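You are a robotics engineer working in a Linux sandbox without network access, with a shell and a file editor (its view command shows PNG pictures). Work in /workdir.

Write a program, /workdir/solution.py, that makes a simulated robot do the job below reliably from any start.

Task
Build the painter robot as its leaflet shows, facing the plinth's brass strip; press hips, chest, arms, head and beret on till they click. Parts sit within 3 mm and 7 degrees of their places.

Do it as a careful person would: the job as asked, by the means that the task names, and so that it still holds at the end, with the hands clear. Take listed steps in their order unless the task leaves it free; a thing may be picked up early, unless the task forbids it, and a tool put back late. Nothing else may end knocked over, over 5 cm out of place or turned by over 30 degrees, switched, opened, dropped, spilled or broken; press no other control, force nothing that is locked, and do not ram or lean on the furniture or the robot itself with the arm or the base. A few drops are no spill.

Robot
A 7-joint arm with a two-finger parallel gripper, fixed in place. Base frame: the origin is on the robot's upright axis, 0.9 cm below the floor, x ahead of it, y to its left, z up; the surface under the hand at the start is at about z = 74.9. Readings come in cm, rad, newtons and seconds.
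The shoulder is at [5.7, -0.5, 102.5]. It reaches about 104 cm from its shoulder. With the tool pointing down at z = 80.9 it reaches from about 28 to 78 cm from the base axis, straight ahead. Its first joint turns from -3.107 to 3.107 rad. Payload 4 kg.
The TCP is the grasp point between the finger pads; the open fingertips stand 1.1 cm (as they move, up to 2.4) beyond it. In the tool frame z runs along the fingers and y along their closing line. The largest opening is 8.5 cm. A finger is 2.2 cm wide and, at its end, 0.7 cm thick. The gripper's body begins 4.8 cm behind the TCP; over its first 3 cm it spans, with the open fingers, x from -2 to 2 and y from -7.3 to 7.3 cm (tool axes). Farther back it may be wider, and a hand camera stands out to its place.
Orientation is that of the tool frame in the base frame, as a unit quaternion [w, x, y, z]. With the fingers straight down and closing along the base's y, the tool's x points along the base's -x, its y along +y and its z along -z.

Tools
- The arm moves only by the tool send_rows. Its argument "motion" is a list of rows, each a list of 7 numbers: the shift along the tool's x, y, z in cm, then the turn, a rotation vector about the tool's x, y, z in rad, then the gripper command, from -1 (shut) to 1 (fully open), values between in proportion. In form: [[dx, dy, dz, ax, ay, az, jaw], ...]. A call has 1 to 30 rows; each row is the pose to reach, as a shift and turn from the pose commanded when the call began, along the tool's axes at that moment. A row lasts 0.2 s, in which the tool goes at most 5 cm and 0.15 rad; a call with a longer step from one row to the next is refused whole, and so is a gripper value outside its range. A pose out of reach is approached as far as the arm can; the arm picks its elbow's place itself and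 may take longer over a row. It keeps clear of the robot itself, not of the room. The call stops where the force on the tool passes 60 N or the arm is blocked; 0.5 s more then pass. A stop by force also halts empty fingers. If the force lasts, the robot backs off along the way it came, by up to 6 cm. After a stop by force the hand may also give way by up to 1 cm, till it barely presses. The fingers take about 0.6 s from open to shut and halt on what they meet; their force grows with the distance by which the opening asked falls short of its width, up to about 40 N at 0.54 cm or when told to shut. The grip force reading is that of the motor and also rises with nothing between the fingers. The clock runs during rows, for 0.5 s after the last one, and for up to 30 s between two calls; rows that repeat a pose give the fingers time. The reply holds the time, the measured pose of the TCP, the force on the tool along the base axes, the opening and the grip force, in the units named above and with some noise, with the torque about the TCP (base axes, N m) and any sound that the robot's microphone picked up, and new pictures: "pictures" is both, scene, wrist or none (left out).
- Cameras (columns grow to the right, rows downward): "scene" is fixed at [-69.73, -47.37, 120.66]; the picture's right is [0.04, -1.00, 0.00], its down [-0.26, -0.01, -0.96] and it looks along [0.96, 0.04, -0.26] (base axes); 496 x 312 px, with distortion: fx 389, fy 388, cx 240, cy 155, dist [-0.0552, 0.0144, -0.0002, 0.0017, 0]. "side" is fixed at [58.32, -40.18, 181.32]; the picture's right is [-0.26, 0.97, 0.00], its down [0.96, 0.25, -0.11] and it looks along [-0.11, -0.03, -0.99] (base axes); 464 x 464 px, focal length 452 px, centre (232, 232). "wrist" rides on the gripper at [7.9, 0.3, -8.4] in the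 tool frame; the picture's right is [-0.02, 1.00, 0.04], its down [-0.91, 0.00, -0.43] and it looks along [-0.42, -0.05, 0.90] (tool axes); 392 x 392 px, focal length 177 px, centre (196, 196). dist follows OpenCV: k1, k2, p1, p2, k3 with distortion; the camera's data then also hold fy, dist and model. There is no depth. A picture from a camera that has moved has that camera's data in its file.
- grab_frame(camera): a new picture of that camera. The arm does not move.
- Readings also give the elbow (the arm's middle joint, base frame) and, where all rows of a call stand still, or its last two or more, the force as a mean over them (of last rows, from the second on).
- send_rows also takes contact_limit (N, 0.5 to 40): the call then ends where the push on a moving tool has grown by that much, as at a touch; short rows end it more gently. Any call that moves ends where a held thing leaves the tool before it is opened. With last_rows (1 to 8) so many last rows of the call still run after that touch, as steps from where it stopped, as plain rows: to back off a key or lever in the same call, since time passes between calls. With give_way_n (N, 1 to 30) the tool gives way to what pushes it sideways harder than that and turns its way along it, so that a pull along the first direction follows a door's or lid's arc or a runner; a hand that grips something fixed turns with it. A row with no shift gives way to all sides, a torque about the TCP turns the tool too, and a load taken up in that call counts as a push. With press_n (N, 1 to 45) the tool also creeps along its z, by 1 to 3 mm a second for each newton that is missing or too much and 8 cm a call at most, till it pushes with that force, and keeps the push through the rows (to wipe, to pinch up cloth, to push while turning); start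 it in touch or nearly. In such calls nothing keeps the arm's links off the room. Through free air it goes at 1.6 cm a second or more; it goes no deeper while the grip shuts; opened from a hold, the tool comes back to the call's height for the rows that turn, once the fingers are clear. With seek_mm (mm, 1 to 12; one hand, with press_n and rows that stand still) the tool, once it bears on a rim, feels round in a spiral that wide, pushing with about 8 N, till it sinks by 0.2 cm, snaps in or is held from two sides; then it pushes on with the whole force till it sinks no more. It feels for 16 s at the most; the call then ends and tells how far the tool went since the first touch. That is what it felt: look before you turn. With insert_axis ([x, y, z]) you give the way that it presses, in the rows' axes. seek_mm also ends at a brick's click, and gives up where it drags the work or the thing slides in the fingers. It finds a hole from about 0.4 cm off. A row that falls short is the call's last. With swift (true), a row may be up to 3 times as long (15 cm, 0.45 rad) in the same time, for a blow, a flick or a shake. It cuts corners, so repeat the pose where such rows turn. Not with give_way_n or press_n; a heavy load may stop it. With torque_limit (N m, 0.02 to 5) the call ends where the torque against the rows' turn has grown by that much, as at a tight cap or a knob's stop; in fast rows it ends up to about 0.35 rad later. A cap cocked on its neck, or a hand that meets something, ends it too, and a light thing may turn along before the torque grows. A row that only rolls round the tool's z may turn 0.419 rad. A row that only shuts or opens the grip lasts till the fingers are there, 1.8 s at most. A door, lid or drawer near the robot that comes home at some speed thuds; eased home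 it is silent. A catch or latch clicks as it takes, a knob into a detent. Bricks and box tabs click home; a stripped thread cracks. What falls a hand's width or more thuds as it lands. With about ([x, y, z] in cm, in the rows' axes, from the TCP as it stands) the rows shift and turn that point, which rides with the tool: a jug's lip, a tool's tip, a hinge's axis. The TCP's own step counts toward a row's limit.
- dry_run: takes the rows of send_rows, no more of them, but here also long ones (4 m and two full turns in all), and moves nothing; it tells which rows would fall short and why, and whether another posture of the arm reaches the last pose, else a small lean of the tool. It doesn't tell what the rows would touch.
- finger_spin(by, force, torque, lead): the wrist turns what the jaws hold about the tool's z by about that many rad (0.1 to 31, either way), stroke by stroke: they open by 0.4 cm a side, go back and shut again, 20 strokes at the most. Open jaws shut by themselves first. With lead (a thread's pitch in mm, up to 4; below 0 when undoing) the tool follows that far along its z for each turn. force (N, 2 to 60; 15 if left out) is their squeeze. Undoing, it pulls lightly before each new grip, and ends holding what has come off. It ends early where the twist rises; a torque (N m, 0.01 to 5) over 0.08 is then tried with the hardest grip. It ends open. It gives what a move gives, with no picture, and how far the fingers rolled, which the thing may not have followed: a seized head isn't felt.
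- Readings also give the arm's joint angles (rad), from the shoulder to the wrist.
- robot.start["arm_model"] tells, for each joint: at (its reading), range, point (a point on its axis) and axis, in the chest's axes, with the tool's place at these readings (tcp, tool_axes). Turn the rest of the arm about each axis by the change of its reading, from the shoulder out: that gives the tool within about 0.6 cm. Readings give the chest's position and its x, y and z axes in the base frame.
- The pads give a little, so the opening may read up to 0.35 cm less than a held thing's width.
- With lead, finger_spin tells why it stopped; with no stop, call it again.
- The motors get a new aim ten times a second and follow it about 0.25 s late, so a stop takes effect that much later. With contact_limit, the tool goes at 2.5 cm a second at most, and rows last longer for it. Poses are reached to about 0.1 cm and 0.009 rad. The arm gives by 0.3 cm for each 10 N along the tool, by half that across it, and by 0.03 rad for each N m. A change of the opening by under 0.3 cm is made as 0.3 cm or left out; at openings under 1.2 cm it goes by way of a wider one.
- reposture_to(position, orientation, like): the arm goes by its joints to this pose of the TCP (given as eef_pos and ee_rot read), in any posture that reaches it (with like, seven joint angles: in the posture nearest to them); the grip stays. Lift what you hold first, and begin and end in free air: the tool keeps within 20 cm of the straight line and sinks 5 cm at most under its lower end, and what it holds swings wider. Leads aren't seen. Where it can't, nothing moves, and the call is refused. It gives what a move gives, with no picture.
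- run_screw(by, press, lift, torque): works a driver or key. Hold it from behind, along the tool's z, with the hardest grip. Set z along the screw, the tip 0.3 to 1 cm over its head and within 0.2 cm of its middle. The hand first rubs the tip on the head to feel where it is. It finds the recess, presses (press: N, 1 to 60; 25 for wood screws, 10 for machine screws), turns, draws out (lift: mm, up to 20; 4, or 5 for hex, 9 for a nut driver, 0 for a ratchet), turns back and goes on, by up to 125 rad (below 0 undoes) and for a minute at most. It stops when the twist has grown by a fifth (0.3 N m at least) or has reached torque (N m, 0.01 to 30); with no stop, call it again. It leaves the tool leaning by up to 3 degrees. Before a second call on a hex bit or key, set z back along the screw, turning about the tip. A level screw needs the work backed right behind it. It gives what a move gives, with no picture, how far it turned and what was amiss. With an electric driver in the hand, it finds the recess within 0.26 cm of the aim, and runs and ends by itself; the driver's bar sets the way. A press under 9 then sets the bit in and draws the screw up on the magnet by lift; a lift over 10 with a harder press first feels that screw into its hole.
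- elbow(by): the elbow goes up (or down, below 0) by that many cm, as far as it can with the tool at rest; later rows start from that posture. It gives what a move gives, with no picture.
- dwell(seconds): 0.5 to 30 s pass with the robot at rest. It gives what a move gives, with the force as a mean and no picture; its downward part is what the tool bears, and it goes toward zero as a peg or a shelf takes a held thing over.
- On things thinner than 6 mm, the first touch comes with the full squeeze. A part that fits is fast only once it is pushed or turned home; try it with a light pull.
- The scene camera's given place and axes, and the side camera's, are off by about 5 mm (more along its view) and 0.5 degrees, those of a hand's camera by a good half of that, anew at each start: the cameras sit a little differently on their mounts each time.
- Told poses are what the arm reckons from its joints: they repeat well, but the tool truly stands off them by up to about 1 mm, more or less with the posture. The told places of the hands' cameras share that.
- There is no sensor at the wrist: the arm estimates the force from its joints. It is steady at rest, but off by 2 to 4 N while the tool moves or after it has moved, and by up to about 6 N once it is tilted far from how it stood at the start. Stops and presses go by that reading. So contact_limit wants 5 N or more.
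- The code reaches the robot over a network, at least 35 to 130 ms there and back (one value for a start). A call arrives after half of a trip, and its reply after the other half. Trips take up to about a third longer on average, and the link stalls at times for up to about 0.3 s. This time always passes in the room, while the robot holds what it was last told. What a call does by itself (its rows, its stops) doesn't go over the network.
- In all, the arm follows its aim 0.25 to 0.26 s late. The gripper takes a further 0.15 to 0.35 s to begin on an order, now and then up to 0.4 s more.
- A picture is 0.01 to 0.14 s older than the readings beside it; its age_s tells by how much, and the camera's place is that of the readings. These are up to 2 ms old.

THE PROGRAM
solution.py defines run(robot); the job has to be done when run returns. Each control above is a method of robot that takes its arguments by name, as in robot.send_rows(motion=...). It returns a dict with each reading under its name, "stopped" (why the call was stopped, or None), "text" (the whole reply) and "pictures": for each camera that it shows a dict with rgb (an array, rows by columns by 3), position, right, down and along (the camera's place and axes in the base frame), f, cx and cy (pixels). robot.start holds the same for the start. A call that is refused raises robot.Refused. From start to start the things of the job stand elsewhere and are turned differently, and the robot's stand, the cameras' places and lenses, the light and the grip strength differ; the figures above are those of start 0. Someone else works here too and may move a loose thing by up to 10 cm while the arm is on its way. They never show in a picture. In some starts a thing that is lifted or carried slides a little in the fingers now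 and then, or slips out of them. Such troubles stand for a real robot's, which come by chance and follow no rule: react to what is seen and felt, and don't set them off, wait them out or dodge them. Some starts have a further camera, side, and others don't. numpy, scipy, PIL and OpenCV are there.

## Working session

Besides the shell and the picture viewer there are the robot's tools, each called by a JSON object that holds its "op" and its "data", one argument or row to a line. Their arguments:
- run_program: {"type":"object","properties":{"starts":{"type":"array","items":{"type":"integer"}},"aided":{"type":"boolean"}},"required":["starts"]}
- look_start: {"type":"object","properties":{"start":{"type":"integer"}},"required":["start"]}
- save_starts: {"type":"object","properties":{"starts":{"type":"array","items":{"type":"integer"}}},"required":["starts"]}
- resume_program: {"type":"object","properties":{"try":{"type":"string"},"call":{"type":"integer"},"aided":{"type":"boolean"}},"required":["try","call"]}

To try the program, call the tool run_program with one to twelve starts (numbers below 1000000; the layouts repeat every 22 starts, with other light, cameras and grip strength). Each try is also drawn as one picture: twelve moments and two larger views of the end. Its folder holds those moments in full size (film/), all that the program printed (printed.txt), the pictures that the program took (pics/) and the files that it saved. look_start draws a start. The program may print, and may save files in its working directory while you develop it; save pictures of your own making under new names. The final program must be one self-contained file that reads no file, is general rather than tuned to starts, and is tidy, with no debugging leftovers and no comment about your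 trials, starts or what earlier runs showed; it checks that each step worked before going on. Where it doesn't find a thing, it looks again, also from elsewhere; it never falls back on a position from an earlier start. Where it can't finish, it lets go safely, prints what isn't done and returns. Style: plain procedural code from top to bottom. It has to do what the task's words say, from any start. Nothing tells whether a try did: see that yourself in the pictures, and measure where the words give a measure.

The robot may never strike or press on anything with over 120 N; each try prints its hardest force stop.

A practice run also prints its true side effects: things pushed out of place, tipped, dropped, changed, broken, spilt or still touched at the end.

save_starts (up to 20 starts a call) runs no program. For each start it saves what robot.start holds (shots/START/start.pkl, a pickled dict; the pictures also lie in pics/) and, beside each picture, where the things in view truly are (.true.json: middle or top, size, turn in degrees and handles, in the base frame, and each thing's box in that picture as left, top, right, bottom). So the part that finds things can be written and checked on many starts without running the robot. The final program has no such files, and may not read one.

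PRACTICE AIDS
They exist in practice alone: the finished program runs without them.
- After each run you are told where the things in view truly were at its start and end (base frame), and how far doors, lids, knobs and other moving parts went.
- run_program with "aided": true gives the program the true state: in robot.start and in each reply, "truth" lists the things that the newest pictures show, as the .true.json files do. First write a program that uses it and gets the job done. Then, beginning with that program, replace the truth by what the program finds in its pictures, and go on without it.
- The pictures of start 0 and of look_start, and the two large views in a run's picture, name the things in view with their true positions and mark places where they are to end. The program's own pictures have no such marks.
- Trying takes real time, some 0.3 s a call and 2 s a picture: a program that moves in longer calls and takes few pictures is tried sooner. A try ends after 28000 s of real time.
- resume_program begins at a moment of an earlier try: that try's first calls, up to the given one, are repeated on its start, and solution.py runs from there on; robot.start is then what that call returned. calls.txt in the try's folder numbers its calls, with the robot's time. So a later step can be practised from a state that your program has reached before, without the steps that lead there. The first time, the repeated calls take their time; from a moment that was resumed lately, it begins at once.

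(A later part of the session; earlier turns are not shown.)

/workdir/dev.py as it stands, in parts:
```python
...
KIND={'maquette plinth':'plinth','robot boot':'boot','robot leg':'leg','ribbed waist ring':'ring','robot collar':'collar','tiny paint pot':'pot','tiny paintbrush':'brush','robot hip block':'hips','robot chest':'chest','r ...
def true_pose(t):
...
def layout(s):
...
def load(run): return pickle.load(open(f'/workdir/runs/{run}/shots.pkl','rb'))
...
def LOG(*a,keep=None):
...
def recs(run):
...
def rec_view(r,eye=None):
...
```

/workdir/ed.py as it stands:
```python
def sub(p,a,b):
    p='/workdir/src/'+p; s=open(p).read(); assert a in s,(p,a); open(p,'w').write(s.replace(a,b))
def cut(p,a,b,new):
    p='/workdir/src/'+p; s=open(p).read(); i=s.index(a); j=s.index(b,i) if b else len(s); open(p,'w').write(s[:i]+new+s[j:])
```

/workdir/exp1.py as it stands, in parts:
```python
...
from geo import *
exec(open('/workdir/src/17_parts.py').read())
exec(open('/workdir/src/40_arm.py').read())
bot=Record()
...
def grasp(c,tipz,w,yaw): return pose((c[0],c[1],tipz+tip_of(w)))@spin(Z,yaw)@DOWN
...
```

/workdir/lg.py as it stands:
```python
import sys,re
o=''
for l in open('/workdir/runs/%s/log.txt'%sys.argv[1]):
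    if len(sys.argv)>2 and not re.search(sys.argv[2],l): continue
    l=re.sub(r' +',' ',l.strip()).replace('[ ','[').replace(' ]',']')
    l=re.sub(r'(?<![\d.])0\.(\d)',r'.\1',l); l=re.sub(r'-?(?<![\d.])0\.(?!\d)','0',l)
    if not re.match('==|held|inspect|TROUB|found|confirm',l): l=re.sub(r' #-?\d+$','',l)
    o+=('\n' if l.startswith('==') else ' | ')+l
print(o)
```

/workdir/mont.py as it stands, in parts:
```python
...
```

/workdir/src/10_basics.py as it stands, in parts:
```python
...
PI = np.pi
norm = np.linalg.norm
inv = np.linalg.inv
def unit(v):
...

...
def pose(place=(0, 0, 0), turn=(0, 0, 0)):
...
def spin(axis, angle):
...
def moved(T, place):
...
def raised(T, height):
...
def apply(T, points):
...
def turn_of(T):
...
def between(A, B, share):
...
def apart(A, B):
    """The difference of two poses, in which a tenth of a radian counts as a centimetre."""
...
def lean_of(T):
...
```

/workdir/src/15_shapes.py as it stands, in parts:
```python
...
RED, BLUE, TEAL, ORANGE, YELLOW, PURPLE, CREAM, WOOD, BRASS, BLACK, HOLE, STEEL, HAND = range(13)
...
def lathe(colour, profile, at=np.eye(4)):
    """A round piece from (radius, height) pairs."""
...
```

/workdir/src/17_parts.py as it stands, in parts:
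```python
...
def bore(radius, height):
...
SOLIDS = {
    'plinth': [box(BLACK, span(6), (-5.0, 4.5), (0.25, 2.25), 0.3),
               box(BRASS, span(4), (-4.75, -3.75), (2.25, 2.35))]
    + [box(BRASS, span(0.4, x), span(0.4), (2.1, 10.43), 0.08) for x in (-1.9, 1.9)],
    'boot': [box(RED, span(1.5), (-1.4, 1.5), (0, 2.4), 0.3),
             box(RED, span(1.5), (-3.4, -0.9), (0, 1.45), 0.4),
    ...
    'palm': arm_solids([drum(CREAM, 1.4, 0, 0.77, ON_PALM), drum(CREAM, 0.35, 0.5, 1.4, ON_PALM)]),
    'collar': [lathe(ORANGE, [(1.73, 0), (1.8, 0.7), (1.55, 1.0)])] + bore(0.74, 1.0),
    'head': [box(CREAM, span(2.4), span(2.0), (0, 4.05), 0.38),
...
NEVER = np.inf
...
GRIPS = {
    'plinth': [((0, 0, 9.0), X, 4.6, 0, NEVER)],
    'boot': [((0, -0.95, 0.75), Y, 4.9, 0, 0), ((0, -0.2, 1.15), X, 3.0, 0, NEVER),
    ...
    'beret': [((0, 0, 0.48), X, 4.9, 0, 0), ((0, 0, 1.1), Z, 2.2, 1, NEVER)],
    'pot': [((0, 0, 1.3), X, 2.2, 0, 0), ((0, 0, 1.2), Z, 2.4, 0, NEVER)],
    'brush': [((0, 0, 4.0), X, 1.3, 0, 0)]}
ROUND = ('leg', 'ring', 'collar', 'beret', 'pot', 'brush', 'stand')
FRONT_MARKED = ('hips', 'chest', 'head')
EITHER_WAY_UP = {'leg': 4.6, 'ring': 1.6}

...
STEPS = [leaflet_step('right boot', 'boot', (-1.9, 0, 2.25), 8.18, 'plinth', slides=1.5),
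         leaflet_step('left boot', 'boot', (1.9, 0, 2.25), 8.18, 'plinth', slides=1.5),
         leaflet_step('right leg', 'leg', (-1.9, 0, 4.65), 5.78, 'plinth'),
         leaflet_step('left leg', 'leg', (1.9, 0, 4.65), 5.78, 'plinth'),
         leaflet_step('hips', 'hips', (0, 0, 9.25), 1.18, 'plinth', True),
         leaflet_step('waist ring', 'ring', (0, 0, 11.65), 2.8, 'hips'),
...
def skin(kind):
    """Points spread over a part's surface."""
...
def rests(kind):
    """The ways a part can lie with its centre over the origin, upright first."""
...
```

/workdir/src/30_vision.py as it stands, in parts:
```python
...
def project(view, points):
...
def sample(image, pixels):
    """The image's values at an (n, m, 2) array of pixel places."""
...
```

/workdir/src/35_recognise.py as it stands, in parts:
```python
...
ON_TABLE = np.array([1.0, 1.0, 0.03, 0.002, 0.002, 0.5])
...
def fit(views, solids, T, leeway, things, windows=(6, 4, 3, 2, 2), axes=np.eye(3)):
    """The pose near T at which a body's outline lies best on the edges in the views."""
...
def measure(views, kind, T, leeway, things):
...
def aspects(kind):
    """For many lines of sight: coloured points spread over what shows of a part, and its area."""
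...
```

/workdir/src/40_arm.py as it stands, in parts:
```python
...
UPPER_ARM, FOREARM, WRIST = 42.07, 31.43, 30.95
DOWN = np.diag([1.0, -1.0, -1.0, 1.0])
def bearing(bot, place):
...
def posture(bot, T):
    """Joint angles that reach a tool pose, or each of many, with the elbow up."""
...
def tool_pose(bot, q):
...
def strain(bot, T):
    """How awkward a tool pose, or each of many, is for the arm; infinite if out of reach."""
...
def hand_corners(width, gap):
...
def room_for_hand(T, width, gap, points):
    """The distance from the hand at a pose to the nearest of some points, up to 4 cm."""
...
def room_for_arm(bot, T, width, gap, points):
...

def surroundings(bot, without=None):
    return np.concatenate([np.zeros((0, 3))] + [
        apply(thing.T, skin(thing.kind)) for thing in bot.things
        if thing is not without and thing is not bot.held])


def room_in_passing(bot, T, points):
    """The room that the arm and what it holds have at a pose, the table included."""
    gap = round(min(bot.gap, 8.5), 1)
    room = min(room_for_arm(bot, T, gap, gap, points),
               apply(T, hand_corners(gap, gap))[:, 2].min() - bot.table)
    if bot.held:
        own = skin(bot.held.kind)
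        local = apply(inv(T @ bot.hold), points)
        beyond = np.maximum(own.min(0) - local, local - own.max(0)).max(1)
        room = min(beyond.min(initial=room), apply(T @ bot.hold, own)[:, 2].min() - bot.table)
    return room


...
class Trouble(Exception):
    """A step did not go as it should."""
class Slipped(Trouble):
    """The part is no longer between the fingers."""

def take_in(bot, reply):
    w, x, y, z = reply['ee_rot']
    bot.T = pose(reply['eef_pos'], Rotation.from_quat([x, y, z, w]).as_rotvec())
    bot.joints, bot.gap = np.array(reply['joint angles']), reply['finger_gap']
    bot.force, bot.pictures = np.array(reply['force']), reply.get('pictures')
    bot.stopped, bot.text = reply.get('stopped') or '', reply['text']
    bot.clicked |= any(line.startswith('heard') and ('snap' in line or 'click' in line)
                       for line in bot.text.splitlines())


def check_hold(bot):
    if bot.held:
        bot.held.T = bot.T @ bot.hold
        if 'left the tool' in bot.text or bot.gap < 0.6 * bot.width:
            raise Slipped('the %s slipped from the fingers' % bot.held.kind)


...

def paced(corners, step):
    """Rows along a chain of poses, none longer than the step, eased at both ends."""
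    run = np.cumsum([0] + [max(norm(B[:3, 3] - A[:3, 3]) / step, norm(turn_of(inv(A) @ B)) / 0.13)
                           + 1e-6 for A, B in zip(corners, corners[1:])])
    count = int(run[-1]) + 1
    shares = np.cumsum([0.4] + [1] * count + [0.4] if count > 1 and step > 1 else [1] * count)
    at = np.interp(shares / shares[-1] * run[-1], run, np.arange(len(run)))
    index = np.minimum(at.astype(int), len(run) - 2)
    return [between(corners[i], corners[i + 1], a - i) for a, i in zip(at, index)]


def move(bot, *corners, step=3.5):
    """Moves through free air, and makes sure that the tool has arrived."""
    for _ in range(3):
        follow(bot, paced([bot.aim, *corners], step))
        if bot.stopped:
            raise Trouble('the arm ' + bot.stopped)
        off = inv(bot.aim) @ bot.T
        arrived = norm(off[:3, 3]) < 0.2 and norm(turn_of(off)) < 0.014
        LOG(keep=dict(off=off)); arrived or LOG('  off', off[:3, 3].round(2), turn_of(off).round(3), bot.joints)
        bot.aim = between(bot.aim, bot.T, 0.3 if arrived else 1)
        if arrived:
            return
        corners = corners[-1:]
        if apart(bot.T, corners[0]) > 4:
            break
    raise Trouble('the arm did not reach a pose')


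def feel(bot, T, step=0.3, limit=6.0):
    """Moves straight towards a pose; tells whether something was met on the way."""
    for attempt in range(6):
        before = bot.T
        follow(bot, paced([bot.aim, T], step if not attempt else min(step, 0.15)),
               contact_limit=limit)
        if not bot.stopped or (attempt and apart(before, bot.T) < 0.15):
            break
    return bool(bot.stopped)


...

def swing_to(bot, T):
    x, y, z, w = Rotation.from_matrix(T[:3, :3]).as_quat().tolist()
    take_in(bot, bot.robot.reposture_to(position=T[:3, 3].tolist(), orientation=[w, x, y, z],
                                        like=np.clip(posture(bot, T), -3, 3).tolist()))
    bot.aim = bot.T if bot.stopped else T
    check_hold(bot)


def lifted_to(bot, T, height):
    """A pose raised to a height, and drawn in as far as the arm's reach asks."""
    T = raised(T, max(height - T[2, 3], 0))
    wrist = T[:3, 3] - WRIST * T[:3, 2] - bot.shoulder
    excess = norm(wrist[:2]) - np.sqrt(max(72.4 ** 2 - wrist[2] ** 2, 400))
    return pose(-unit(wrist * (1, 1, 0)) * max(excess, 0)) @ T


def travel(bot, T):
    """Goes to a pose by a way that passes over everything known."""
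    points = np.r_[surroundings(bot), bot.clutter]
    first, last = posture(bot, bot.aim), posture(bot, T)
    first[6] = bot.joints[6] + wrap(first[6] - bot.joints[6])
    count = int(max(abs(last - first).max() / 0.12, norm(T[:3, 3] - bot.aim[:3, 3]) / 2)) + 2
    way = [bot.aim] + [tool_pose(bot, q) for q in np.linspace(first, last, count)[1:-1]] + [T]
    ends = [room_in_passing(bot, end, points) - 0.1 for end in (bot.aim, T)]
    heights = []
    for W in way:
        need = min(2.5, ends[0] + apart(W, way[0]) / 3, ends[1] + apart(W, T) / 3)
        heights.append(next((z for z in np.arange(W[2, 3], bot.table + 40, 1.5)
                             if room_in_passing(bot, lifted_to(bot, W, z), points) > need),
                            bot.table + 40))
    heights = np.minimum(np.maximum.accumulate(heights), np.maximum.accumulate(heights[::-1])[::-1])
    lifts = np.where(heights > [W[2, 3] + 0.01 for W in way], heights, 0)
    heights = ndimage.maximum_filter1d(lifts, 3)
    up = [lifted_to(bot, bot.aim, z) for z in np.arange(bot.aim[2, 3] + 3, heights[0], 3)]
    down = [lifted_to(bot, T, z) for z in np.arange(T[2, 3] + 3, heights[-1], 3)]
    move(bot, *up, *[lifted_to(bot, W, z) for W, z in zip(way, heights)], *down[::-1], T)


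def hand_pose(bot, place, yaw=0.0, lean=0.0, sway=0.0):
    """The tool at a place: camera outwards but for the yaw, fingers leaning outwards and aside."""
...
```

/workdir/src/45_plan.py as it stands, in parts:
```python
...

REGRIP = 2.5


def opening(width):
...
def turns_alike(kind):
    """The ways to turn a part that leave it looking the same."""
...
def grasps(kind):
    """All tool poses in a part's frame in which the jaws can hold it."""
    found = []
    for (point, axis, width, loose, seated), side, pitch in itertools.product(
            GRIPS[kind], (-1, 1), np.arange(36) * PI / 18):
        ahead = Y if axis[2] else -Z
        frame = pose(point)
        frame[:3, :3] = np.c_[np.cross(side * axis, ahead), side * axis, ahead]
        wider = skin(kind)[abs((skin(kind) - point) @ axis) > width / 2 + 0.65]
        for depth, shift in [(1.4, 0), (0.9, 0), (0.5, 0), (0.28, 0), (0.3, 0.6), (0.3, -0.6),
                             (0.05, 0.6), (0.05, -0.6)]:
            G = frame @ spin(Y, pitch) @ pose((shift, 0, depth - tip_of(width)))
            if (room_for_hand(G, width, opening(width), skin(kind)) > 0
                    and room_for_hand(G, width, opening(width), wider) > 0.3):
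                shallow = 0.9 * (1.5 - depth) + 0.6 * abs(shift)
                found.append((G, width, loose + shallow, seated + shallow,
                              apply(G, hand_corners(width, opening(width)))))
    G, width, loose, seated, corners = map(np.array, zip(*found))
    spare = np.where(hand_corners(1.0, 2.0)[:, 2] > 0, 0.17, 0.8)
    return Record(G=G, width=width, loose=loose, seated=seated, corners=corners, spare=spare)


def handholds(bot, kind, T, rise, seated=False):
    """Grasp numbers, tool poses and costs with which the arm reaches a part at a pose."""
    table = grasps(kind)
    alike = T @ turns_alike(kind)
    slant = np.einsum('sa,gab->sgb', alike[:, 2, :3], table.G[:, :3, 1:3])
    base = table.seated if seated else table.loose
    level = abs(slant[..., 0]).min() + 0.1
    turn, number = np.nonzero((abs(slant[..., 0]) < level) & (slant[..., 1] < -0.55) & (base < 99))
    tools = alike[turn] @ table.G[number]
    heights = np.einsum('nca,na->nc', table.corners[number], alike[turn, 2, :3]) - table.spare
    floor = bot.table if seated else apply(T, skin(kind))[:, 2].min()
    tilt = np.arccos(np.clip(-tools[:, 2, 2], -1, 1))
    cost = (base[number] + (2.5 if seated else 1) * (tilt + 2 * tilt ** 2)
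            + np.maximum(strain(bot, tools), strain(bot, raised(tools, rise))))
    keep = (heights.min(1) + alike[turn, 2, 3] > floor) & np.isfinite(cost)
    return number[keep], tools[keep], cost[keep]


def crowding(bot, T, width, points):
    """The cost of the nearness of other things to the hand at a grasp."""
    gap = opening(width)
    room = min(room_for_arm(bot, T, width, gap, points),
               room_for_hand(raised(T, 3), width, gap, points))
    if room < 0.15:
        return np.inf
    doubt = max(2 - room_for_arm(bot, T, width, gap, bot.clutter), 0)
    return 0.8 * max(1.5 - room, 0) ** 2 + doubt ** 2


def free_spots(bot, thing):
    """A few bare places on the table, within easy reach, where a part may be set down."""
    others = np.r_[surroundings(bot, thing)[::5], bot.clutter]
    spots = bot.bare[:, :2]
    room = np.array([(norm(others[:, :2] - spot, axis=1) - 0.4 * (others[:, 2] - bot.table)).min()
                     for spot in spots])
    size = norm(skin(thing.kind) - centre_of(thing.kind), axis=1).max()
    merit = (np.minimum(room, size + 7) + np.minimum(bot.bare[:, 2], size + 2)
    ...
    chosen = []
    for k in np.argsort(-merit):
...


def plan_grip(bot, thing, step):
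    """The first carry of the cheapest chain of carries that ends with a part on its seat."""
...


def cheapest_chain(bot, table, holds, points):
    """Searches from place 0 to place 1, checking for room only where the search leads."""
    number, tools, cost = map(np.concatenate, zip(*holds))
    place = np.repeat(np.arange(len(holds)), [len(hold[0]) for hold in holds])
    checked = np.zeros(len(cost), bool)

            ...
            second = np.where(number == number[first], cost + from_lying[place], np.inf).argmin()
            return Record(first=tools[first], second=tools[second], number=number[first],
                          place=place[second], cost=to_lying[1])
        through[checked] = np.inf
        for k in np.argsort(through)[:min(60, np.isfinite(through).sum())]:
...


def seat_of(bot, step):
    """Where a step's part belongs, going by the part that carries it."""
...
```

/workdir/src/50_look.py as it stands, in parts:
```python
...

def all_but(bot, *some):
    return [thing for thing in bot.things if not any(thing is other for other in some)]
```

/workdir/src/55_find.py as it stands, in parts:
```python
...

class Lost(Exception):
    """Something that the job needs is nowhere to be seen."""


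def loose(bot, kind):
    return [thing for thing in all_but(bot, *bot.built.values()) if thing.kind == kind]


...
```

```bash
cd /workdir && export OMP_NUM_THREADS=1 && cat > trest.py <<'E'
from dev import *
from scipy.spatial import Delaunay
L=layout(int(sys.argv[1]))
th=[Record(kind=KIND[t['name']],T=true_pose(t)) for t in L if t['name'] in KIND]
bot=Record(shoulder=np.array([6,0,102.47]),held=None,failed_grips=[],clutter=np.zeros((0,3)),things=th[:1])
bot.built={'plinth':bot.things[0]}; bot.table=bot.things[0].T[2,3]
g=np.mgrid[-20:100:2,-90:90:2].reshape(2,-1).T; g=g[Delaunay([t.T[:2,3] for t in th]).find_simplex(g)>=0]; bot.bare=np.c_[g,np.full(len(g),10.)]
for st in STEPS:
    t=Record(kind=st.kind,T=[t for t in th if t.kind==st.kind][0].T); bot.things.append(t); spot=t.T[:2,3]; out=[]
    for rest in rests(st.kind) if 'left' not in st.name else []:
        t.T=pose([*spot,bot.table],Z*1.0)@rest.T; o=''
        try:
            for i in range(5):
                p=plan_grip(bot,t,st); t.T=p.goal; o+='.'
                if p.final: break
        except Trouble: o+='FAIL'
        out.append('%s%s%s'%(str(rest.T[2,:3].round(1)+0).replace('  ',' '),'' if rest.firm else '~',o))
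    t.T=seat_of(bot,st); bot.built[st.name]=t
    print(st.kind,' '.join(out),flush=True)
E
time python trest.py 0
```

```text
boot [0. 0. 1.]. [ 0. 0. -1.].... [ 0.  0.4 -0.9].... [1. 0. 0.]... [-1. 0. 0.]... [ 0. -1. 0.]...
boot 
leg [0. 0. 1.]. [0. 1. 0.]..
leg 
hips [0. 0. 1.]. [0. 1. 0.].. [ 0. -1. 0.].. [-0.7 0. -0.7]... [ 0.7 0. -0.7]... [1. 0. 0.]... [-1. 0. 0.].. [ 0. 0. -1.]~...
ring [0. 0. 1.]. [0. 1. 0.]..
chest [0. 0. 1.]. [0. 1. 0.]... [ 0. -1. 0.]... [-0.6 0.3 -0.8]~FAIL [ 0.6 0.3 -0.8]~FAIL [ 0.6 -0.3 -0.8]~FAIL [-0.6 -0.3 -0.8]~FAIL [ 0. 0. -1.]~... [1. 0. 0.]~.... [-1. 0. 0.]~....
fist [0. 0. 1.]. [ 0. 0. -1.].... [1. 0. 0.].... [-1. 0. 0.].... [ 0. -1. 0.]...
palm [0. 0. 1.]. [ 0.  0.1 -1. ]FAIL [1. 0. 0.]FAIL [-1. 0. 0.]FAIL [ 0. -1. 0.]~..
collar [0. 0. 1.]. [ 0. 0. -1.]FAIL [0. 1. 0.1].
head [0. 0. 1.]. [0. 1. 0.]... [ 0. -1. 0.].. [ 0.  0.5 -0.9]... [ 0. -0.5 -0.9]... [ 0.4 0. -0.9]... [-0.4 0. -0.9]... [-1. 0. 0.]... [1. 0. 0.].. [ 0. 0. -1.]~... [0.9 0.3 0. ]~... [-0.9 0.3 0. ]~... [ 0.9 -0.3 0. ]~... [-0.9 -0.3 0. ]~... [ 0.9 0. -0.4]~... [-0.9 0. -0.4]~...
beret [0. 0. 1.]. [ 0.  0.5 -0.9]FAIL [ 0. 0. -1.]~FAIL [0. 1. 0.1]~FAIL
pot [0. 0. 1.]. [0. 1. 0.].. [ 0. 0. -1.]FAIL
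brush [0. 0. 1.]~. [0. 1. 0.]..
real	0m57.517s
user	0m57.232s
sys	0m0.268s
```

```bash
cd /workdir && for r in 018_start22 018_start3 019_start13 019_start20 019_start22 019_start33 019_start38 019_start42; do awk '/^==/{n=$2 $3 $5} /touch /{printf "%s:%s%s ", substr(n,1,9), substr($2,1,1), $3} /seek/{printf "S%s ", $2} /  down/{printf "d%s ", $3}' runs/$r/log.txt; echo; done; python lg.py 019_start20 | grep -A0 "== head\|flat" | cut -c1-1500
```

```text
rightboot:F0.93 d1.55 leftboot#:F0.94 d1.5 rightleg#:F0.97 d0.07 
rightboot:F0.96 d1.47 leftboot#:F0.83 d1.48 rightleg#:F0.97 d-0.08 leftleg#5:F0.98 d0.07 hips448.1:F0.96 d0.11 waistring:F0.96 d0.01 chest653.:F0.9 d0.12 
rightboot:F0.92 d1.53 leftboot#:F0.93 d1.63 rightleg#:F0.93 d-0.03 leftleg#6:F0.94 d-0.02 hips470.6:F0.89 d0.16 waistring:T0.3 waistring:F0.91 d-0.05 chest673.:F0.84 d0.04 armwithfi:F0.89 d0.18 armwithfl:T0.41 armwithfl:T0.25 S0.97 d0.1 collar889:F0.9 d0.13 head941.2:T0.44 head941.2:T0.23 S0.72 d0.51 beret1026:F0.66 d0.07 paintpot#:F0.74 d-0.11 brush1242:F0.97 d-0.04 
rightboot:F0.86 d1.43 leftboot#:F0.76 d1.52 rightleg#:F0.95 d-0.03 leftleg#6:F0.87 d-0.05 hips471.2:F0.86 d0.32 waistring:F0.9 d-0.13 chest665.:T0.26 chest665.:F0.93 d0.11 armwithfi:F0.82 d-0.04 armwithfl:F0.88 d0.06 collar871:F0.89 d0.08 head923.1:T0.3 head923.1:T0.28 S0.71 d0.47 beret1000:F0.74 d-0.04 paintpot#:F0.78 d-0.16 brush1109:T0.21 brush1109:T0.18 S1.75 d-0.2 
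rightboot:F0.88 d1.49 leftboot#:F0.93 d1.51 rightleg#:F0.94 d-0.02 leftleg#5:F0.9 d0.03 hips430.2:F0.84 d0.05 waistring:F0.87 d-0.02 chest619.:F0.93 d0.08 armwithfi:F0.87 d0.07 armwithfl:F0.88 d0.04 
rightboot:F0.94 d1.54 leftboot#:F0.89 d1.45 rightleg#:F0.95 d0.07 leftleg#5:F0.89 d-0.05 hips434.4:F0.92 d0.16 waistring:F0.92 d0.03 chest590.:F0.81 d0.05 
rightboot:F0.87 d1.51 leftboot#:F0.72 d1.46 rightleg#:F0.84 d-0.02 leftleg#5:F0.82 d-0.02 hips417.1:T0.22 hips417.1:F0.86 d0.26 waistring:F0.91 d0.03 chest618.:F0.94 d0.14 
rightboot:T0.23 rightboot:F0.86 d1.46 leftboot#:F0.94 d1.56 rightleg#:F0.8 d-0.15 leftleg#4:F0.86 d-0.04 hips361.3:F0.9 d0.13 waistring:F0.86 d-0.02 chest554.:F0.89 d0.05 armwithfi:F0.95 d0.04 armwithfl:F0.85 d0.07 
== arm with the flat hand 796.1 #130 | found palm q.78 E(.10 -.05 .05 y-0 t0) .93 .0 -.01 #133 | plan True 1.6 3.6 tilts .0 .0 | confirm [-.08 -.04 0] .93 .79 #134 | gripped 1.6 [-.04 -.03 -.02] bias [-.07 -.01 .07] [0 -.002 .001] | figure [.06 -.05 0] .007 | carrier [-.01 0 0] chest q.77 E(.05 -.04 .05 y0 t0) | held [.13 .01 .42] [-.001 .066 .003] .57 palm q.78 E(.03 -.04 .02 y0 t-0) #136 | touch False .88 [-.05 0] [2.3 2.2 -.3] | down True .06 [.8 .9 .1] | figure [-.1 .02 0] -.008 | inspect [.07 .06 .07] [.041 -.001 -.004] .88 palm q.62 E(.06 .00 .10 y-0 t-3) #138 | heard: snap | press [.02 .01 -.15] [-1.6 .1 22.1] True | figure [.02 .01 0] -.003 | inspect [.03 .03 -.05] [-.011 -.002 .003] .89 palm q.64 E(.06 .03 .04 y-0 t1) #140
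--
== head 923.1 #148 | found head q.74 E(.03 .02 .05 y0 t0) .96 .0 -.01 #151 | plan True 5.4 1.0 tilts .0 .0 | confirm [0 -.03 0] .97 .69 #152 | gripped 5.35 [.06 -.02 -.01] bias [.05 0 -.03] [-.001 -.011 -.001] | figure [-.04 -.08 0] -.009 | carrier [-.02 .01 0] chest q.77 E(-.05 -.13 .05 y-0 t0) | held [-.11 .02 -.02] [.002 .001 0] .53 head q.74 E(-.04 -.08 .01 y0 t0) #154 | touch True .3 [.06 -.02] [-.3 2.6 -1.2] | figure [.02 .06 0] -.001 | carrier [0 -.03 0] chest q.77 E(-.03 -.11 .05 y-0 t0) | held [.04 -.02 -.01] [.001 .001 -.002] .59 head q.74 E(.01 -.03 .02 y0 t0) #155 | touch True .28 [.02 .04] [-.1 .8 -.4] | seek .71 [.22 -.05] [-3.8 5.6 6.] | down True .47 [-1.4 2.6 .9] | heard: snap | press [0 .02 -.52] [-4.2 2. 15.5] True | figure [.03 .03 0] .007 | inspect [-.05 .03 -.16] [.001 .002 -.017] .93 head q.69 E(-.03 -.03 -.06 y-1 t0) #157
```

```bash
cd /workdir && export OMP_NUM_THREADS=1 && grep "found collar\|inspect.*collar" runs/019*/log.txt | cut -c1-120 | awk 'NR%4==1 || /start13|start20/' | head -12; cat > v.py <<'E'
from dev import *
import re
ims=[];data=[]
for run in ('019_start13','019_start20','019_start22','019_start42'):
    R=recs(run); L=open('runs/%s/log.txt'%run).read()
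    ix=[int(m) for m in re.findall(r'found collar.*#(\d+)',L)][:1]
    for i in ix:
        data.append(R[i-2:i+1])
    for i in ix+[int(m) for m in re.findall(r'inspect.*collar.*#(\d+)',L)]:
        for r in R[i-(2 if i in ix else 1):i+1]:
            v,b=rec_view(r); t=[t for t in r['truth'] if 'collar' in t['name']][0]
            c=project(v,np.array(t['centre']))[0].round().astype(int)
            ims.append(cv2.resize(np.pad(v.rgb,((30,30),(30,30),(0,0)))[c[1]:c[1]+60,c[0]:c[0]+60],None,fx=4,fy=4,interpolation=cv2.INTER_CUBIC))
pickle.dump(data,open('/tmp/collar.pkl','wb'))
im=np.vstack([np.hstack(ims[i:i+4]) for i in range(0,16,4)]); cv2.imwrite('/tmp/a.png',im[...,::-1])
E
python v.py
```

```text
runs/019_start13/log.txt:  found collar q0.84 E(0.05 -0.07 -0.04 y0 t0) 0.92 0.0 -0.02 #135
runs/019_start13/log.txt:  inspect [-0.08 -0.02  0.06] [ 0.019  0.017 -0.019] 0.94 collar q0.78 E(0.07 -0.04 0.12 y0 t1)
runs/019_start20/log.txt:  found collar q0.83 E(0.04 -0.02 0.11 y0 t0) 0.94 0.0 0.04 #143
runs/019_start20/log.txt:  inspect [-0.07  0.03 -0.01] [-0.006  0.012  0.   ] 0.95 collar q0.84 E(-0.03 0.01 0.05 y0 t1)
runs/019_start22/log.txt:  found collar q0.84 E(-0.05 0.02 0.03 y0 t180) 0.97 3.14 0.94 #127
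runs/019_start22/log.txt:  found collar q0.85 E(-0.05 0.01 0.05 y0 t180) 0.97 3.14 0.96 #139
runs/019_start22/log.txt:  found collar q0.85 E(-0.04 0.01 0.03 y0 t180) 0.97 3.14 0.94 #151
runs/019_start42/log.txt:  found collar q0.88 E(-0.03 0.05 0.02 y0 t180) 0.98 3.14 0.95 #116
runs/019_start42/log.txt:  found collar q0.86 E(-0.02 0.04 0.01 y0 t180) 0.96 3.14 0.94 #128
runs/019_start42/log.txt:  found collar q0.86 E(-0.01 0.05 -0.01 y0 t180) 0.97 3.14 0.92 #140
```

View /tmp/a.png

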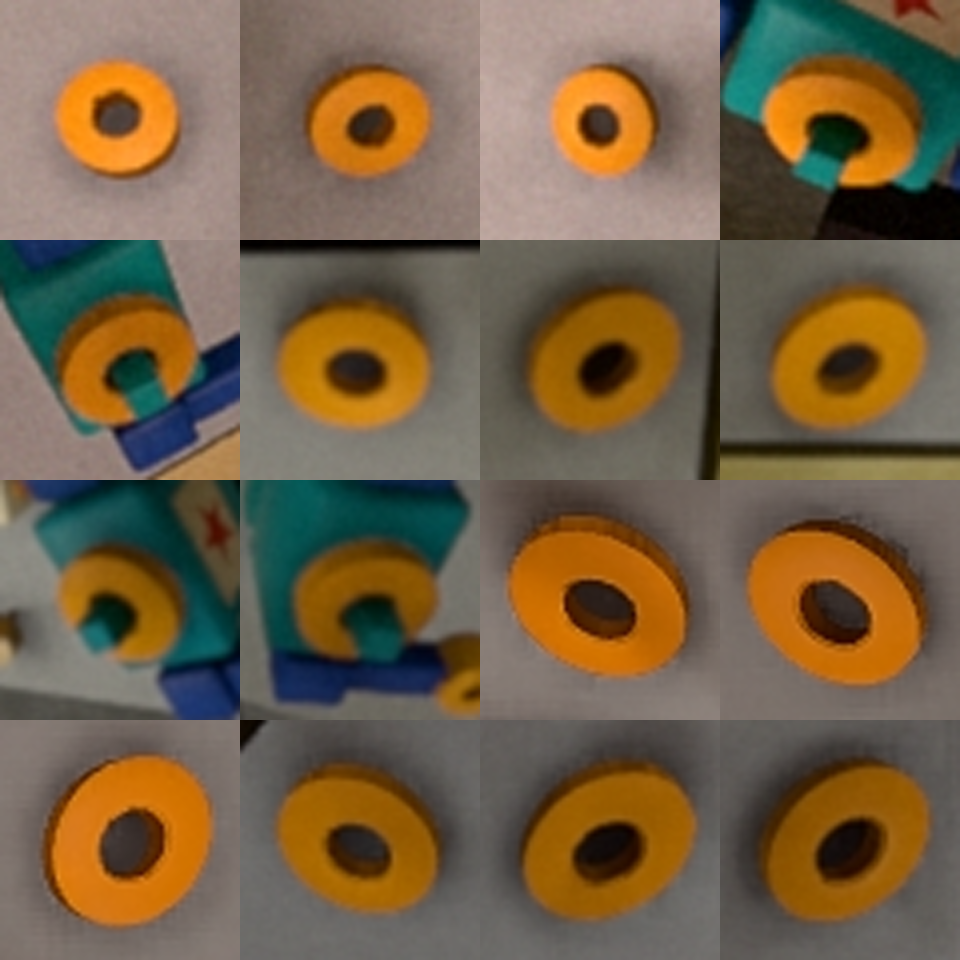

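```bash
cd /workdir && export OMP_NUM_THREADS=1 && cat > v.py <<'E'
from dev import *
data=pickle.load(open('/tmp/collar.pkl','rb'))
sets=[]
for rs in data:
    vs=[rec_view(r)[0] for r in rs]; b=Record(**rs[0]['bot']); t=[t for t in rs[0]['truth'] if 'collar' in t['name']][0]
    sets.append((vs,b,np.array(t['centre'])))
print(t)
for prof in ([(1.73,0),(1.8,.7),(1.55,1)],[(1.8,0),(1.8,.7),(.9,1)],[(1.8,0),(1.8,.6),(.9,1)],[(1.8,0),(1.8,.8),(.9,1)],[(1.7,0),(1.8,.7),(.9,1)],[(1.75,0),(1.78,.7),(1.1,1)],[(1.7,0),(1.8,.1),(1.8,.7),(1.2,1)]):
    SOLIDS['collar']=[lathe(ORANGE,prof)]+bore(.74,1.0); skin.cache_clear(); aspects.cache_clear()
    o=''
    for vs,b,c in sets:
        res=[]
        for T in (pose([*c[:2],b.table]),pose([*c[:2],b.table+1],X*PI)):
            m=measure(vs,'collar',T,ON_TABLE,[]); f=fit(vs,SOLIDS['collar'][:1],m.T,np.array([1,1,1,.002,.002,.5]),[])
            res.append((m.quality,m.merit,f[2,3]-T[2,3]))
        o+=' | q%.2f %.2f m%.2f dz%.2f %.2f'%(res[0][0],res[1][0],res[0][1]/res[1][1],res[0][2],res[1][2])
    print(prof,o)
E
python v.py
```

```text
{'name': 'robot collar', 'centre': [19.5, -31.9, 74.6], 'size': [3.6, 3.4, 1.0], 'yaw': -162.0, 'tilt': 0, 'foot_top_z': [74.1, 75.1]}
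[(1.73, 0), (1.8, 0.7), (1.55, 1)]  | q0.83 0.82 m1.00 dz0.00 -0.15 | q0.83 0.84 m0.98 dz0.10 -0.06 | q0.77 0.84 m0.92 dz0.11 -0.06 | q0.84 0.88 m0.95 dz0.09 -0.07
[(1.8, 0), (1.8, 0.7), (0.9, 1)]  | q0.79 0.76 m1.02 dz0.06 -0.25 | q0.77 0.79 m0.98 dz0.15 -0.15 | q0.78 0.89 m0.88 dz0.14 -0.16 | q0.82 0.87 m0.94 dz0.14 -0.16
[(1.8, 0), (1.8, 0.6), (0.9, 1)]  | q0.77 0.73 m1.03 dz0.12 -0.28 | q0.73 0.80 m0.92 dz0.22 -0.18 | q0.69 0.85 m0.83 dz0.22 -0.18 | q0.75 0.84 m0.89 dz0.21 -0.19
[(1.8, 0), (1.8, 0.8), (0.9, 1)]  | q0.78 0.74 m1.03 dz-0.02 -0.22 | q0.77 0.76 m1.01 dz0.07 -0.13 | q0.83 0.89 m0.94 dz0.06 -0.14 | q0.84 0.85 m0.97 dz0.07 -0.13
[(1.7, 0), (1.8, 0.7), (0.9, 1)]  | q0.84 0.84 m1.00 dz-0.02 -0.11 | q0.83 0.85 m0.98 dz0.07 -0.03 | q0.73 0.79 m0.94 dz0.11 -0.01 | q0.81 0.85 m0.95 dz0.08 -0.04
[(1.75, 0), (1.78, 0.7), (1.1, 1)]  | q0.84 0.81 m1.04 dz0.04 -0.19 | q0.82 0.85 m0.98 dz0.14 -0.10 | q0.75 0.85 m0.89 dz0.15 -0.10 | q0.82 0.88 m0.94 dz0.13 -0.11
[(1.7, 0), (1.8, 0.1), (1.8, 0.7), (1.2, 1)]  | q0.82 0.80 m1.01 dz0.02 -0.18 | q0.81 0.85 m0.97 dz0.12 -0.08 | q0.78 0.88 m0.90 dz0.12 -0.08 | q0.84 0.90 m0.94 dz0.11 -0.09
```

```bash
cd /workdir && export OMP_NUM_THREADS=1 && cat > v.py <<'E'
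from dev import *
data=pickle.load(open('/tmp/collar.pkl','rb'))
def crown(views, top):
    grid = np.moveaxis(np.mgrid[-2.2:2.2:0.05, -2.2:2.2:0.05, :1], 0, -1)[:, :, 0] + top
    out=[]
    for view in views:
        pixels = project(view, grid)[0]
        shade = sample(view.shade, pixels)
        glow = shade[..., 0]-shade[...,2]
        face = glow > 0.78 * np.percentile(glow, 80)
        disc = ndimage.binary_fill_holes(face)
        towards = (view.T[:3, 3] - top)[:2] / (view.T[2, 3] - top[2])
        out.append(((grid[disc].mean(0) - grid[disc & ~face].mean(0))[:2] @ towards / (towards @ towards), norm(towards)))
    return np.array(out).T
for rs in data:
    vs=[rec_view(r)[0] for r in rs]; b=Record(**rs[0]['bot']); t=[t for t in rs[0]['truth'] if 'collar' in t['name']][0]
    print(crown(vs,np.array(t['centre'])+Z*.5).ravel())
E
python v.py
```

```text
[0.06 0.14 0.13 0.53 0.66 0.57]
[0.08 0.17 0.19 0.62 0.63 0.67]
[0.04 0.07 0.05 0.68 0.63 0.46]
[0.08 0.17 0.12 0.68 0.6  0.62]
```

```bash
cd /workdir && export OMP_NUM_THREADS=1 && cp -r src src_019 && cat > e.py <<'E'
from ed import *
sub('17_parts.py',"[(1.73, 0), (1.8, 0.7), (1.55, 1.0)]","[(1.76, 0), (1.8, 0.82), (1.0, 1.0)]")
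sub('17_parts.py',"EITHER_WAY_UP = {'leg': 4.6, 'ring': 1.6}","EITHER_WAY_UP = {'leg': 4.6, 'ring': 1.6, 'collar': 1.0}")
sub('17_parts.py',"'plinth': [((0, 0, 9.0), X, 4.6, 0, NEVER)],","'plinth': [((0, 0, 9.0), X, 4.6, 0, NEVER), ((0, 0, 6.0), X, 4.6, 0, NEVER)],")
sub('17_parts.py',"'pot': [((0, 0, 1.3), X, 2.2, 0, 0), ((0, 0, 1.2), Z, 2.4, 0, NEVER)],","'pot': [((0, 0, 1.3), X, 2.2, 0, 0), ((0, 0, 1.1), X, 2.2, 0.1, NEVER),\n            ((0, 0, 1.2), Z, 2.4, 0, NEVER)],")

# arm
cut('40_arm.py',"def surroundings(","def room_in_passing",'''def all_but(bot, *some):
    return [thing for thing in bot.things if not any(thing is other for other in some)]


def surroundings(bot, without=None):
    """Points on all the known things that are not in the hand."""
    clouds = [apply(thing.T, skin(thing.kind)) for thing in all_but(bot, without, bot.held)]
    return np.concatenate([np.zeros((0, 3))] + clouds)


''')
cut('50_look.py',"\n\ndef all_but(",None,"")
cut('40_arm.py',"def take_in(","def take_in(",'''class Unreached(Trouble):
    """The arm did not get to where it was sent."""


class Lost(Exception):
    """The job cannot go on."""


''')
cut('55_find.py',"class Lost(","def loose(","")
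cut('40_arm.py',"def check_hold(","def paced(",'''def command(bot, control, **arguments):
    """Calls one of the robot's controls, and checks that what the hand held is still there."""
    try:
        take_in(bot, control(**arguments))
    except bot.robot.Refused as refusal:
        raise Unreached('a move was refused: %s' % refusal)
    if bot.held:
        bot.held.T = bot.T @ bot.hold
        if 'left the tool' in bot.text or bot.gap < 0.6 * bot.width:
            bot.aim = bot.T
            raise Slipped('the %s slipped from the fingers' % bot.held.kind)


def follow(bot, poses, **options):
    """Sends the tool through poses, keeping track of the pose that is commanded."""
    for first in range(0, len(poses), 30):
        part = poses[first:first + 30]
        steps = [inv(bot.aim) @ T for T in part]
        rows = [[*map(float, S[:3, 3]), *map(float, turn_of(S)), bot.jaw] for S in steps]
        command(bot, bot.robot.send_rows, motion=rows, **options)
        if "row's line" in bot.text:
            bot.aim = min((between(A, B, share) for A, B in zip([bot.aim] + part, part)
                           for share in np.linspace(0, 1, 11)), key=lambda T: apart(T, bot.T))
        else:
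            bot.aim = bot.T if bot.stopped or 'press_n' in options else part[-1]
        if bot.stopped or apart(bot.aim, bot.T) > 1:
            break


''')
cut('40_arm.py',"def move(","def feel(",'''def move(bot, *corners, step=3.5):
    """Moves through free air, and makes sure that the tool has arrived."""
    for _ in range(3):
        follow(bot, paced([bot.aim, *corners], step))
        if bot.stopped:
            raise Unreached('the arm ' + bot.stopped)
        off = inv(corners[-1]) @ bot.T
        arrived = norm(off[:3, 3]) < 0.2 and norm(turn_of(off)) < 0.014
        LOG(keep=dict(off=off)); arrived or LOG('  off', off[:3, 3].round(2), turn_of(off).round(3), bot.joints)
        bot.aim = between(bot.aim, bot.T, 0.3 if arrived else 1)
        if arrived:
            return
        nearest = np.argmin([apart(bot.T, T) for T in corners])
        corners = corners[min(nearest + 1, len(corners) - 1):]
    raise Unreached('the arm did not reach a pose')


''')
cut('40_arm.py',"def swing_to(","def travel(",'''def lifted_to(bot, T, height):
    """A pose raised to a height, drawn in and straightened as far as the arm's joints ask."""
    T = raised(T, max(height - T[2, 3], 0))
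    for _ in range(4):
        wrist = T[:3, 3] - WRIST * T[:3, 2] - bot.shoulder
        excess = norm(wrist[:2]) - np.sqrt(max(72.4 ** 2 - wrist[2] ** 2, 400))
        T = pose(-unit(wrist * (1, 1, 0)) * max(excess, 0)) @ T
        q = posture(bot, T)
        if q[5] < 1.96:
            break
        T = moved(tool_pose(bot, np.r_[q[:5], 1.94, q[6]]), T[:3, 3])
    return T


''')
open('/workdir/src/40_arm.py','a').write('''

def perch(bot, angle, radius=37, height=36, lean=0.35):
    """A tool pose high over the table at a bearing."""
    place = apply(pose((*bot.shoulder[:2], bot.table), Z * angle), (radius, 0, height))
    return hand_pose(bot, place, lean=lean)


def withdraw(bot):
    """Takes the hand straight up, and the arm into its usual posture."""
    heights = np.linspace(bot.aim[2, 3], bot.table + 37, 6)[1:]
    follow(bot, paced([bot.aim] + [lifted_to(bot, bot.aim, z) for z in heights], 3.5))
    bot.aim = bot.T
    if bot.T[2, 3] > bot.table + 30:
        T = perch(bot, bearing(bot, bot.T[:3, 3]))
        x, y, z, w = Rotation.from_matrix(T[:3, :3]).as_quat().tolist()
        command(bot, bot.robot.reposture_to, position=T[:3, 3].tolist(), orientation=[w, x, y, z],
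                like=posture(bot, T).tolist())
        bot.aim = bot.T
''')

# planning
cut('45_plan.py',"    G, width, loose, seated, corners = map","def handholds",'''    G, width, loose, seated, corners = map(np.array, zip(*found))
    table = Record(G=G, width=width, loose=loose, seated=np.full(len(G), NEVER), corners=corners)
    for rest in rests(kind):
        number = from_above(table, rest.T @ turns_alike(kind), 0)[1]
        table.seated[number] = seated[number]
    return table


def from_above(table, poses, floor):
    """Pairs of pose and grasp numbers with level jaws and the hand clear of a floor."""
    slant = np.einsum('sa,gab->sgb', poses[:, 2, :3], table.G[:, :3, 1:3])
    level = abs(slant[..., 0]) < abs(slant[..., 0]).min() + 0.1
    turn, number = np.nonzero(level & (slant[..., 1] < -0.55))
    heights = np.einsum('nca,na->nc', table.corners[number], poses[turn, 2, :3]) - SPARE
    clear = heights.min(1) + poses[turn, 2, 3] > floor
    return turn[clear], number[clear]


''')
sub('45_plan.py',"REGRIP = 2.5\n","REGRIP = 2.5\nSPARE = np.where(hand_corners(1.0, 2.0)[:, 2] > 0, 0.17, 0.8)\n")
cut('45_plan.py',"def handholds","def free_spots",'''def handholds(bot, kind, T, rise, seated=False):
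    """Grasp numbers, tool poses and costs with which the arm reaches a part at a pose."""
    table, alike = grasps(kind), T @ turns_alike(kind)
    floor = apply(T, skin(kind))[:, 2].min()
    turn, number = from_above(table, alike, floor if floor < bot.table + 1.5 else bot.table)
    tools = alike[turn] @ table.G[number]
    tilt = np.arccos(np.clip(-tools[:, 2, 2], -1, 1))
    cost = (table.seated if seated else table.loose)[number]
    if len(tools):
        cost += ((2.5 if seated else 1) * (tilt + 2 * tilt ** 2)
                 + np.maximum(strain(bot, tools), strain(bot, raised(tools, rise))))
    keep = np.isfinite(cost)
    return number[keep], tools[keep], cost[keep]


def seat_holds(bot, step, seat):
    return handholds(bot, step.kind, raised(seat, step.slides), step.depth - step.slides + 1.2, True)


def crowding(bot, T, width, points):
    """The cost of the nearness of other things to the hand at a grasp."""
    gap = opening(width)
    room = min(room_for_arm(bot, T, width, gap, points),
               room_for_hand(raised(T, 3), width, gap, points))
    if room < 0:
        return np.inf
    doubt = max(2 - room_for_arm(bot, T, width, gap, bot.clutter), 0)
    return 0.8 * max(1.5 - room, 0) ** 2 + 60 * max(0.18 - room, 0) + doubt ** 2


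''')
cut('45_plan.py',"def plan_grip","def cheapest_chain",'''def rise_to_free(bot, thing):
    """How far a part must be lifted to be well off the table, and off any peg."""
    points = surroundings(bot, thing)
    peg = points[norm(points[:, :2] - thing.T[:2, 3], axis=1) < 0.8, 2].max(initial=0)
    bottom = apply(thing.T, skin(thing.kind))[:, 2].min()
    return np.clip(max(peg + 1.2, bot.table + 4) - bottom, 1.2, 9.5)


def plan_grip(bot, thing, step):
    """The first carry of the cheapest chain of carries that ends with a part on its seat."""
    kind, points, rise = thing.kind, surroundings(bot, thing), rise_to_free(bot, thing)
    holds = [handholds(bot, kind, thing.T, rise), seat_holds(bot, step, seat_of(bot, step))]
    for failed in bot.failed_grips:
        holds[0][2][:] += [2.0 * (apart(tool, failed) < 3) for tool in holds[0][1]]
    plan = cheapest_chain(bot, kind, holds, points)
    if not plan or plan.cost > 2 * REGRIP:
        for (spot, toll), rest, k in itertools.product(free_spots(bot, thing), rests(kind),
                                                      range(12)):
            if not (k and kind in ROUND and abs(rest.T[2, 2]) > 0.99):
                lying = pose([*spot, bot.table], Z * (bearing(bot, spot) + k * PI / 6)) @ rest.T
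                number, tools, cost = handholds(bot, kind, lying, 4)
                holds.append((number, tools, cost + (REGRIP + toll + 12 * (not rest.firm)) / 2))
        plan = cheapest_chain(bot, kind, holds, points)
    if not plan and lean_of(thing.T) > 0.5:
        plan = plan_tumble(bot, thing, holds[0], points)
    if not plan:
        raise Trouble('no grip on the %s leads to its place' % step.name)
    plan.rise = rise
    return plan


''')
sub('45_plan.py',"def cheapest_chain(bot, table, holds, points):","def cheapest_chain(bot, kind, holds, points):")
sub('45_plan.py',"    number, tools, cost = map(np.concatenate, zip(*holds))\n","    table = grasps(kind)\n    number, tools, cost = map(np.concatenate, zip(*holds))\n")
cut('45_plan.py',"            return Record(first=tools[first]","        through[checked]",'''            hold = inv(table.G[number[first]])
            return Record(tool=tools[first], hold=hold, width=table.width[number[first]],
                          goal=tools[second] @ hold, final=place[second] == 1, cost=to_lying[1])
''')
cut('45_plan.py',"def seat_of(","def seat_of(",'''def releases(kind, hold, width):
    """Costs and tool poses for letting go of a part low over the origin, the upright ones first."""
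    found = []
    for pitch in np.arange(-16, 17) * PI / 36:
        tool = DOWN @ spin(Y, pitch)
        part = apply(tool @ hold, skin(kind))[:, 2].min()
        hand = (apply(tool, hand_corners(width, opening(width)))[:, 2] - SPARE).min()
        if part - hand < 3.5:
            found.append((0.5 * max(part - hand, 0) + 4 * lean_of(tool @ hold),
                          raised(tool, -min(part, hand))))
    return sorted(found, key=lambda release: release[0])


def place_aside(bot, thing, hold, width):
    """Where to let go of a part over the bare table, as nearly upright as the hand can turn it."""
    points, least, goal = surroundings(bot, thing), np.inf, None
    for (cost, tool), (spot, toll), k in itertools.product(releases(thing.kind, hold, width),
                                                          free_spots(bot, thing), range(12)):
        if 5 * cost + toll < least:
            tool = pose([*spot, bot.table], Z * k * PI / 6) @ tool
            cost = (5 * cost + toll + max(strain(bot, tool), strain(bot, raised(tool, 4)))
                    + crowding(bot, tool, width, points))
            if cost < least:
                least, goal = cost, tool @ hold
    if goal is None:
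        raise Trouble('there is no room to set the %s down' % thing.kind)
    return goal


def plan_tumble(bot, thing, holds, points):
    """A carry that tips a part so far that it settles on another side."""
    table, (number, tools, cost) = grasps(thing.kind), holds
    ends = {n: releases(thing.kind, inv(table.G[n]), table.width[n])[0][0] for n in set(number)}
    for k in np.argsort(cost + [5 * ends[n] for n in number]):
        hold, width = inv(table.G[number[k]]), table.width[number[k]]
        if crowding(bot, tools[k], width, points) < 8:
            return Record(tool=tools[k], hold=hold, width=width, final=False, cost=cost[k],
                          goal=place_aside(bot, thing, hold, width))
    return None


''')
E
python e.py && sed -i "s/t.T=p.goal; o+='.'/t.T=p.goal; o+='.'; a=max(r.T[2,:3]@(t.T@S)[2,:3] for r in rests(t.kind) for S in turns_alike(t.kind))\n                if a<0.99: o+='T%.0f,h%.1f'%(np.degrees(lean_of(t.T)),apply(t.T,skin(t.kind))[:,2].min()-bot.table); break/" trest.py && time python trest.py 0
```

```text
boot [0. 0. 1.]. [ 0. 0. -1.].... [ 0.  0.4 -0.9].... [1. 0. 0.]... [-1. 0. 0.]... [ 0. -1. 0.]...
boot 
leg [0. 0. 1.]. [0. 1. 0.]..
leg 
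hips [0. 0. 1.]. [0. 1. 0.].. [ 0. -1. 0.].. [-0.7 0. -0.7]... [ 0.7 0. -0.7]... [1. 0. 0.]... [-1. 0. 0.].. [ 0. 0. -1.]~...
ring [0. 0. 1.]. [0. 1. 0.]..
chest [0. 0. 1.]. [0. 1. 0.]... [ 0. -1. 0.]... [-0.6 0.3 -0.8]~.... [ 0.6 0.3 -0.8]~FAIL [ 0.6 -0.3 -0.8]~... [-0.6 -0.3 -0.8]~... [ 0. 0. -1.]~... [1. 0. 0.]~... [-1. 0. 0.]~...
fist [0. 0. 1.]. [ 0. 0. -1.].... [1. 0. 0.].... [-1. 0. 0.].... [ 0. -1. 0.]...
palm [0. 0. 1.]. [ 0.  0.1 -1. ].... [1. 0. 0.]... [-1. 0. 0.]... [ 0. -1. 0.]~..
collar [0. 0. 1.]. [0. 1. 0.].
head [0. 0. 1.]. [0. 1. 0.]... [ 0. -1. 0.].. [ 0.  0.5 -0.9]... [ 0. -0.5 -0.9]... [ 0.4 0. -0.9]... [-0.4 0. -0.9]... [-1. 0. 0.]... [1. 0. 0.].. [ 0. 0. -1.]~... [0.9 0.3 0. ]~... [-0.9 0.3 0. ]~... [ 0.9 -0.3 0. ]~... [-0.9 -0.3 0. ]~... [ 0.9 0. -0.4]~... [-0.9 0. -0.4]~...
beret [0. 0. 1.]. [ 0.  0.5 -0.9].. [ 0. 0. -1.]~.. [0. 1. 0.1]~..
pot [0. 0. 1.]. [0. 1. 0.].. [ 0. 0. -1.]..
brush [0. 0. 1.]~. [0. 1. 0.]..
real	1m15.475s
user	1m15.167s
sys	0m0.284s
```

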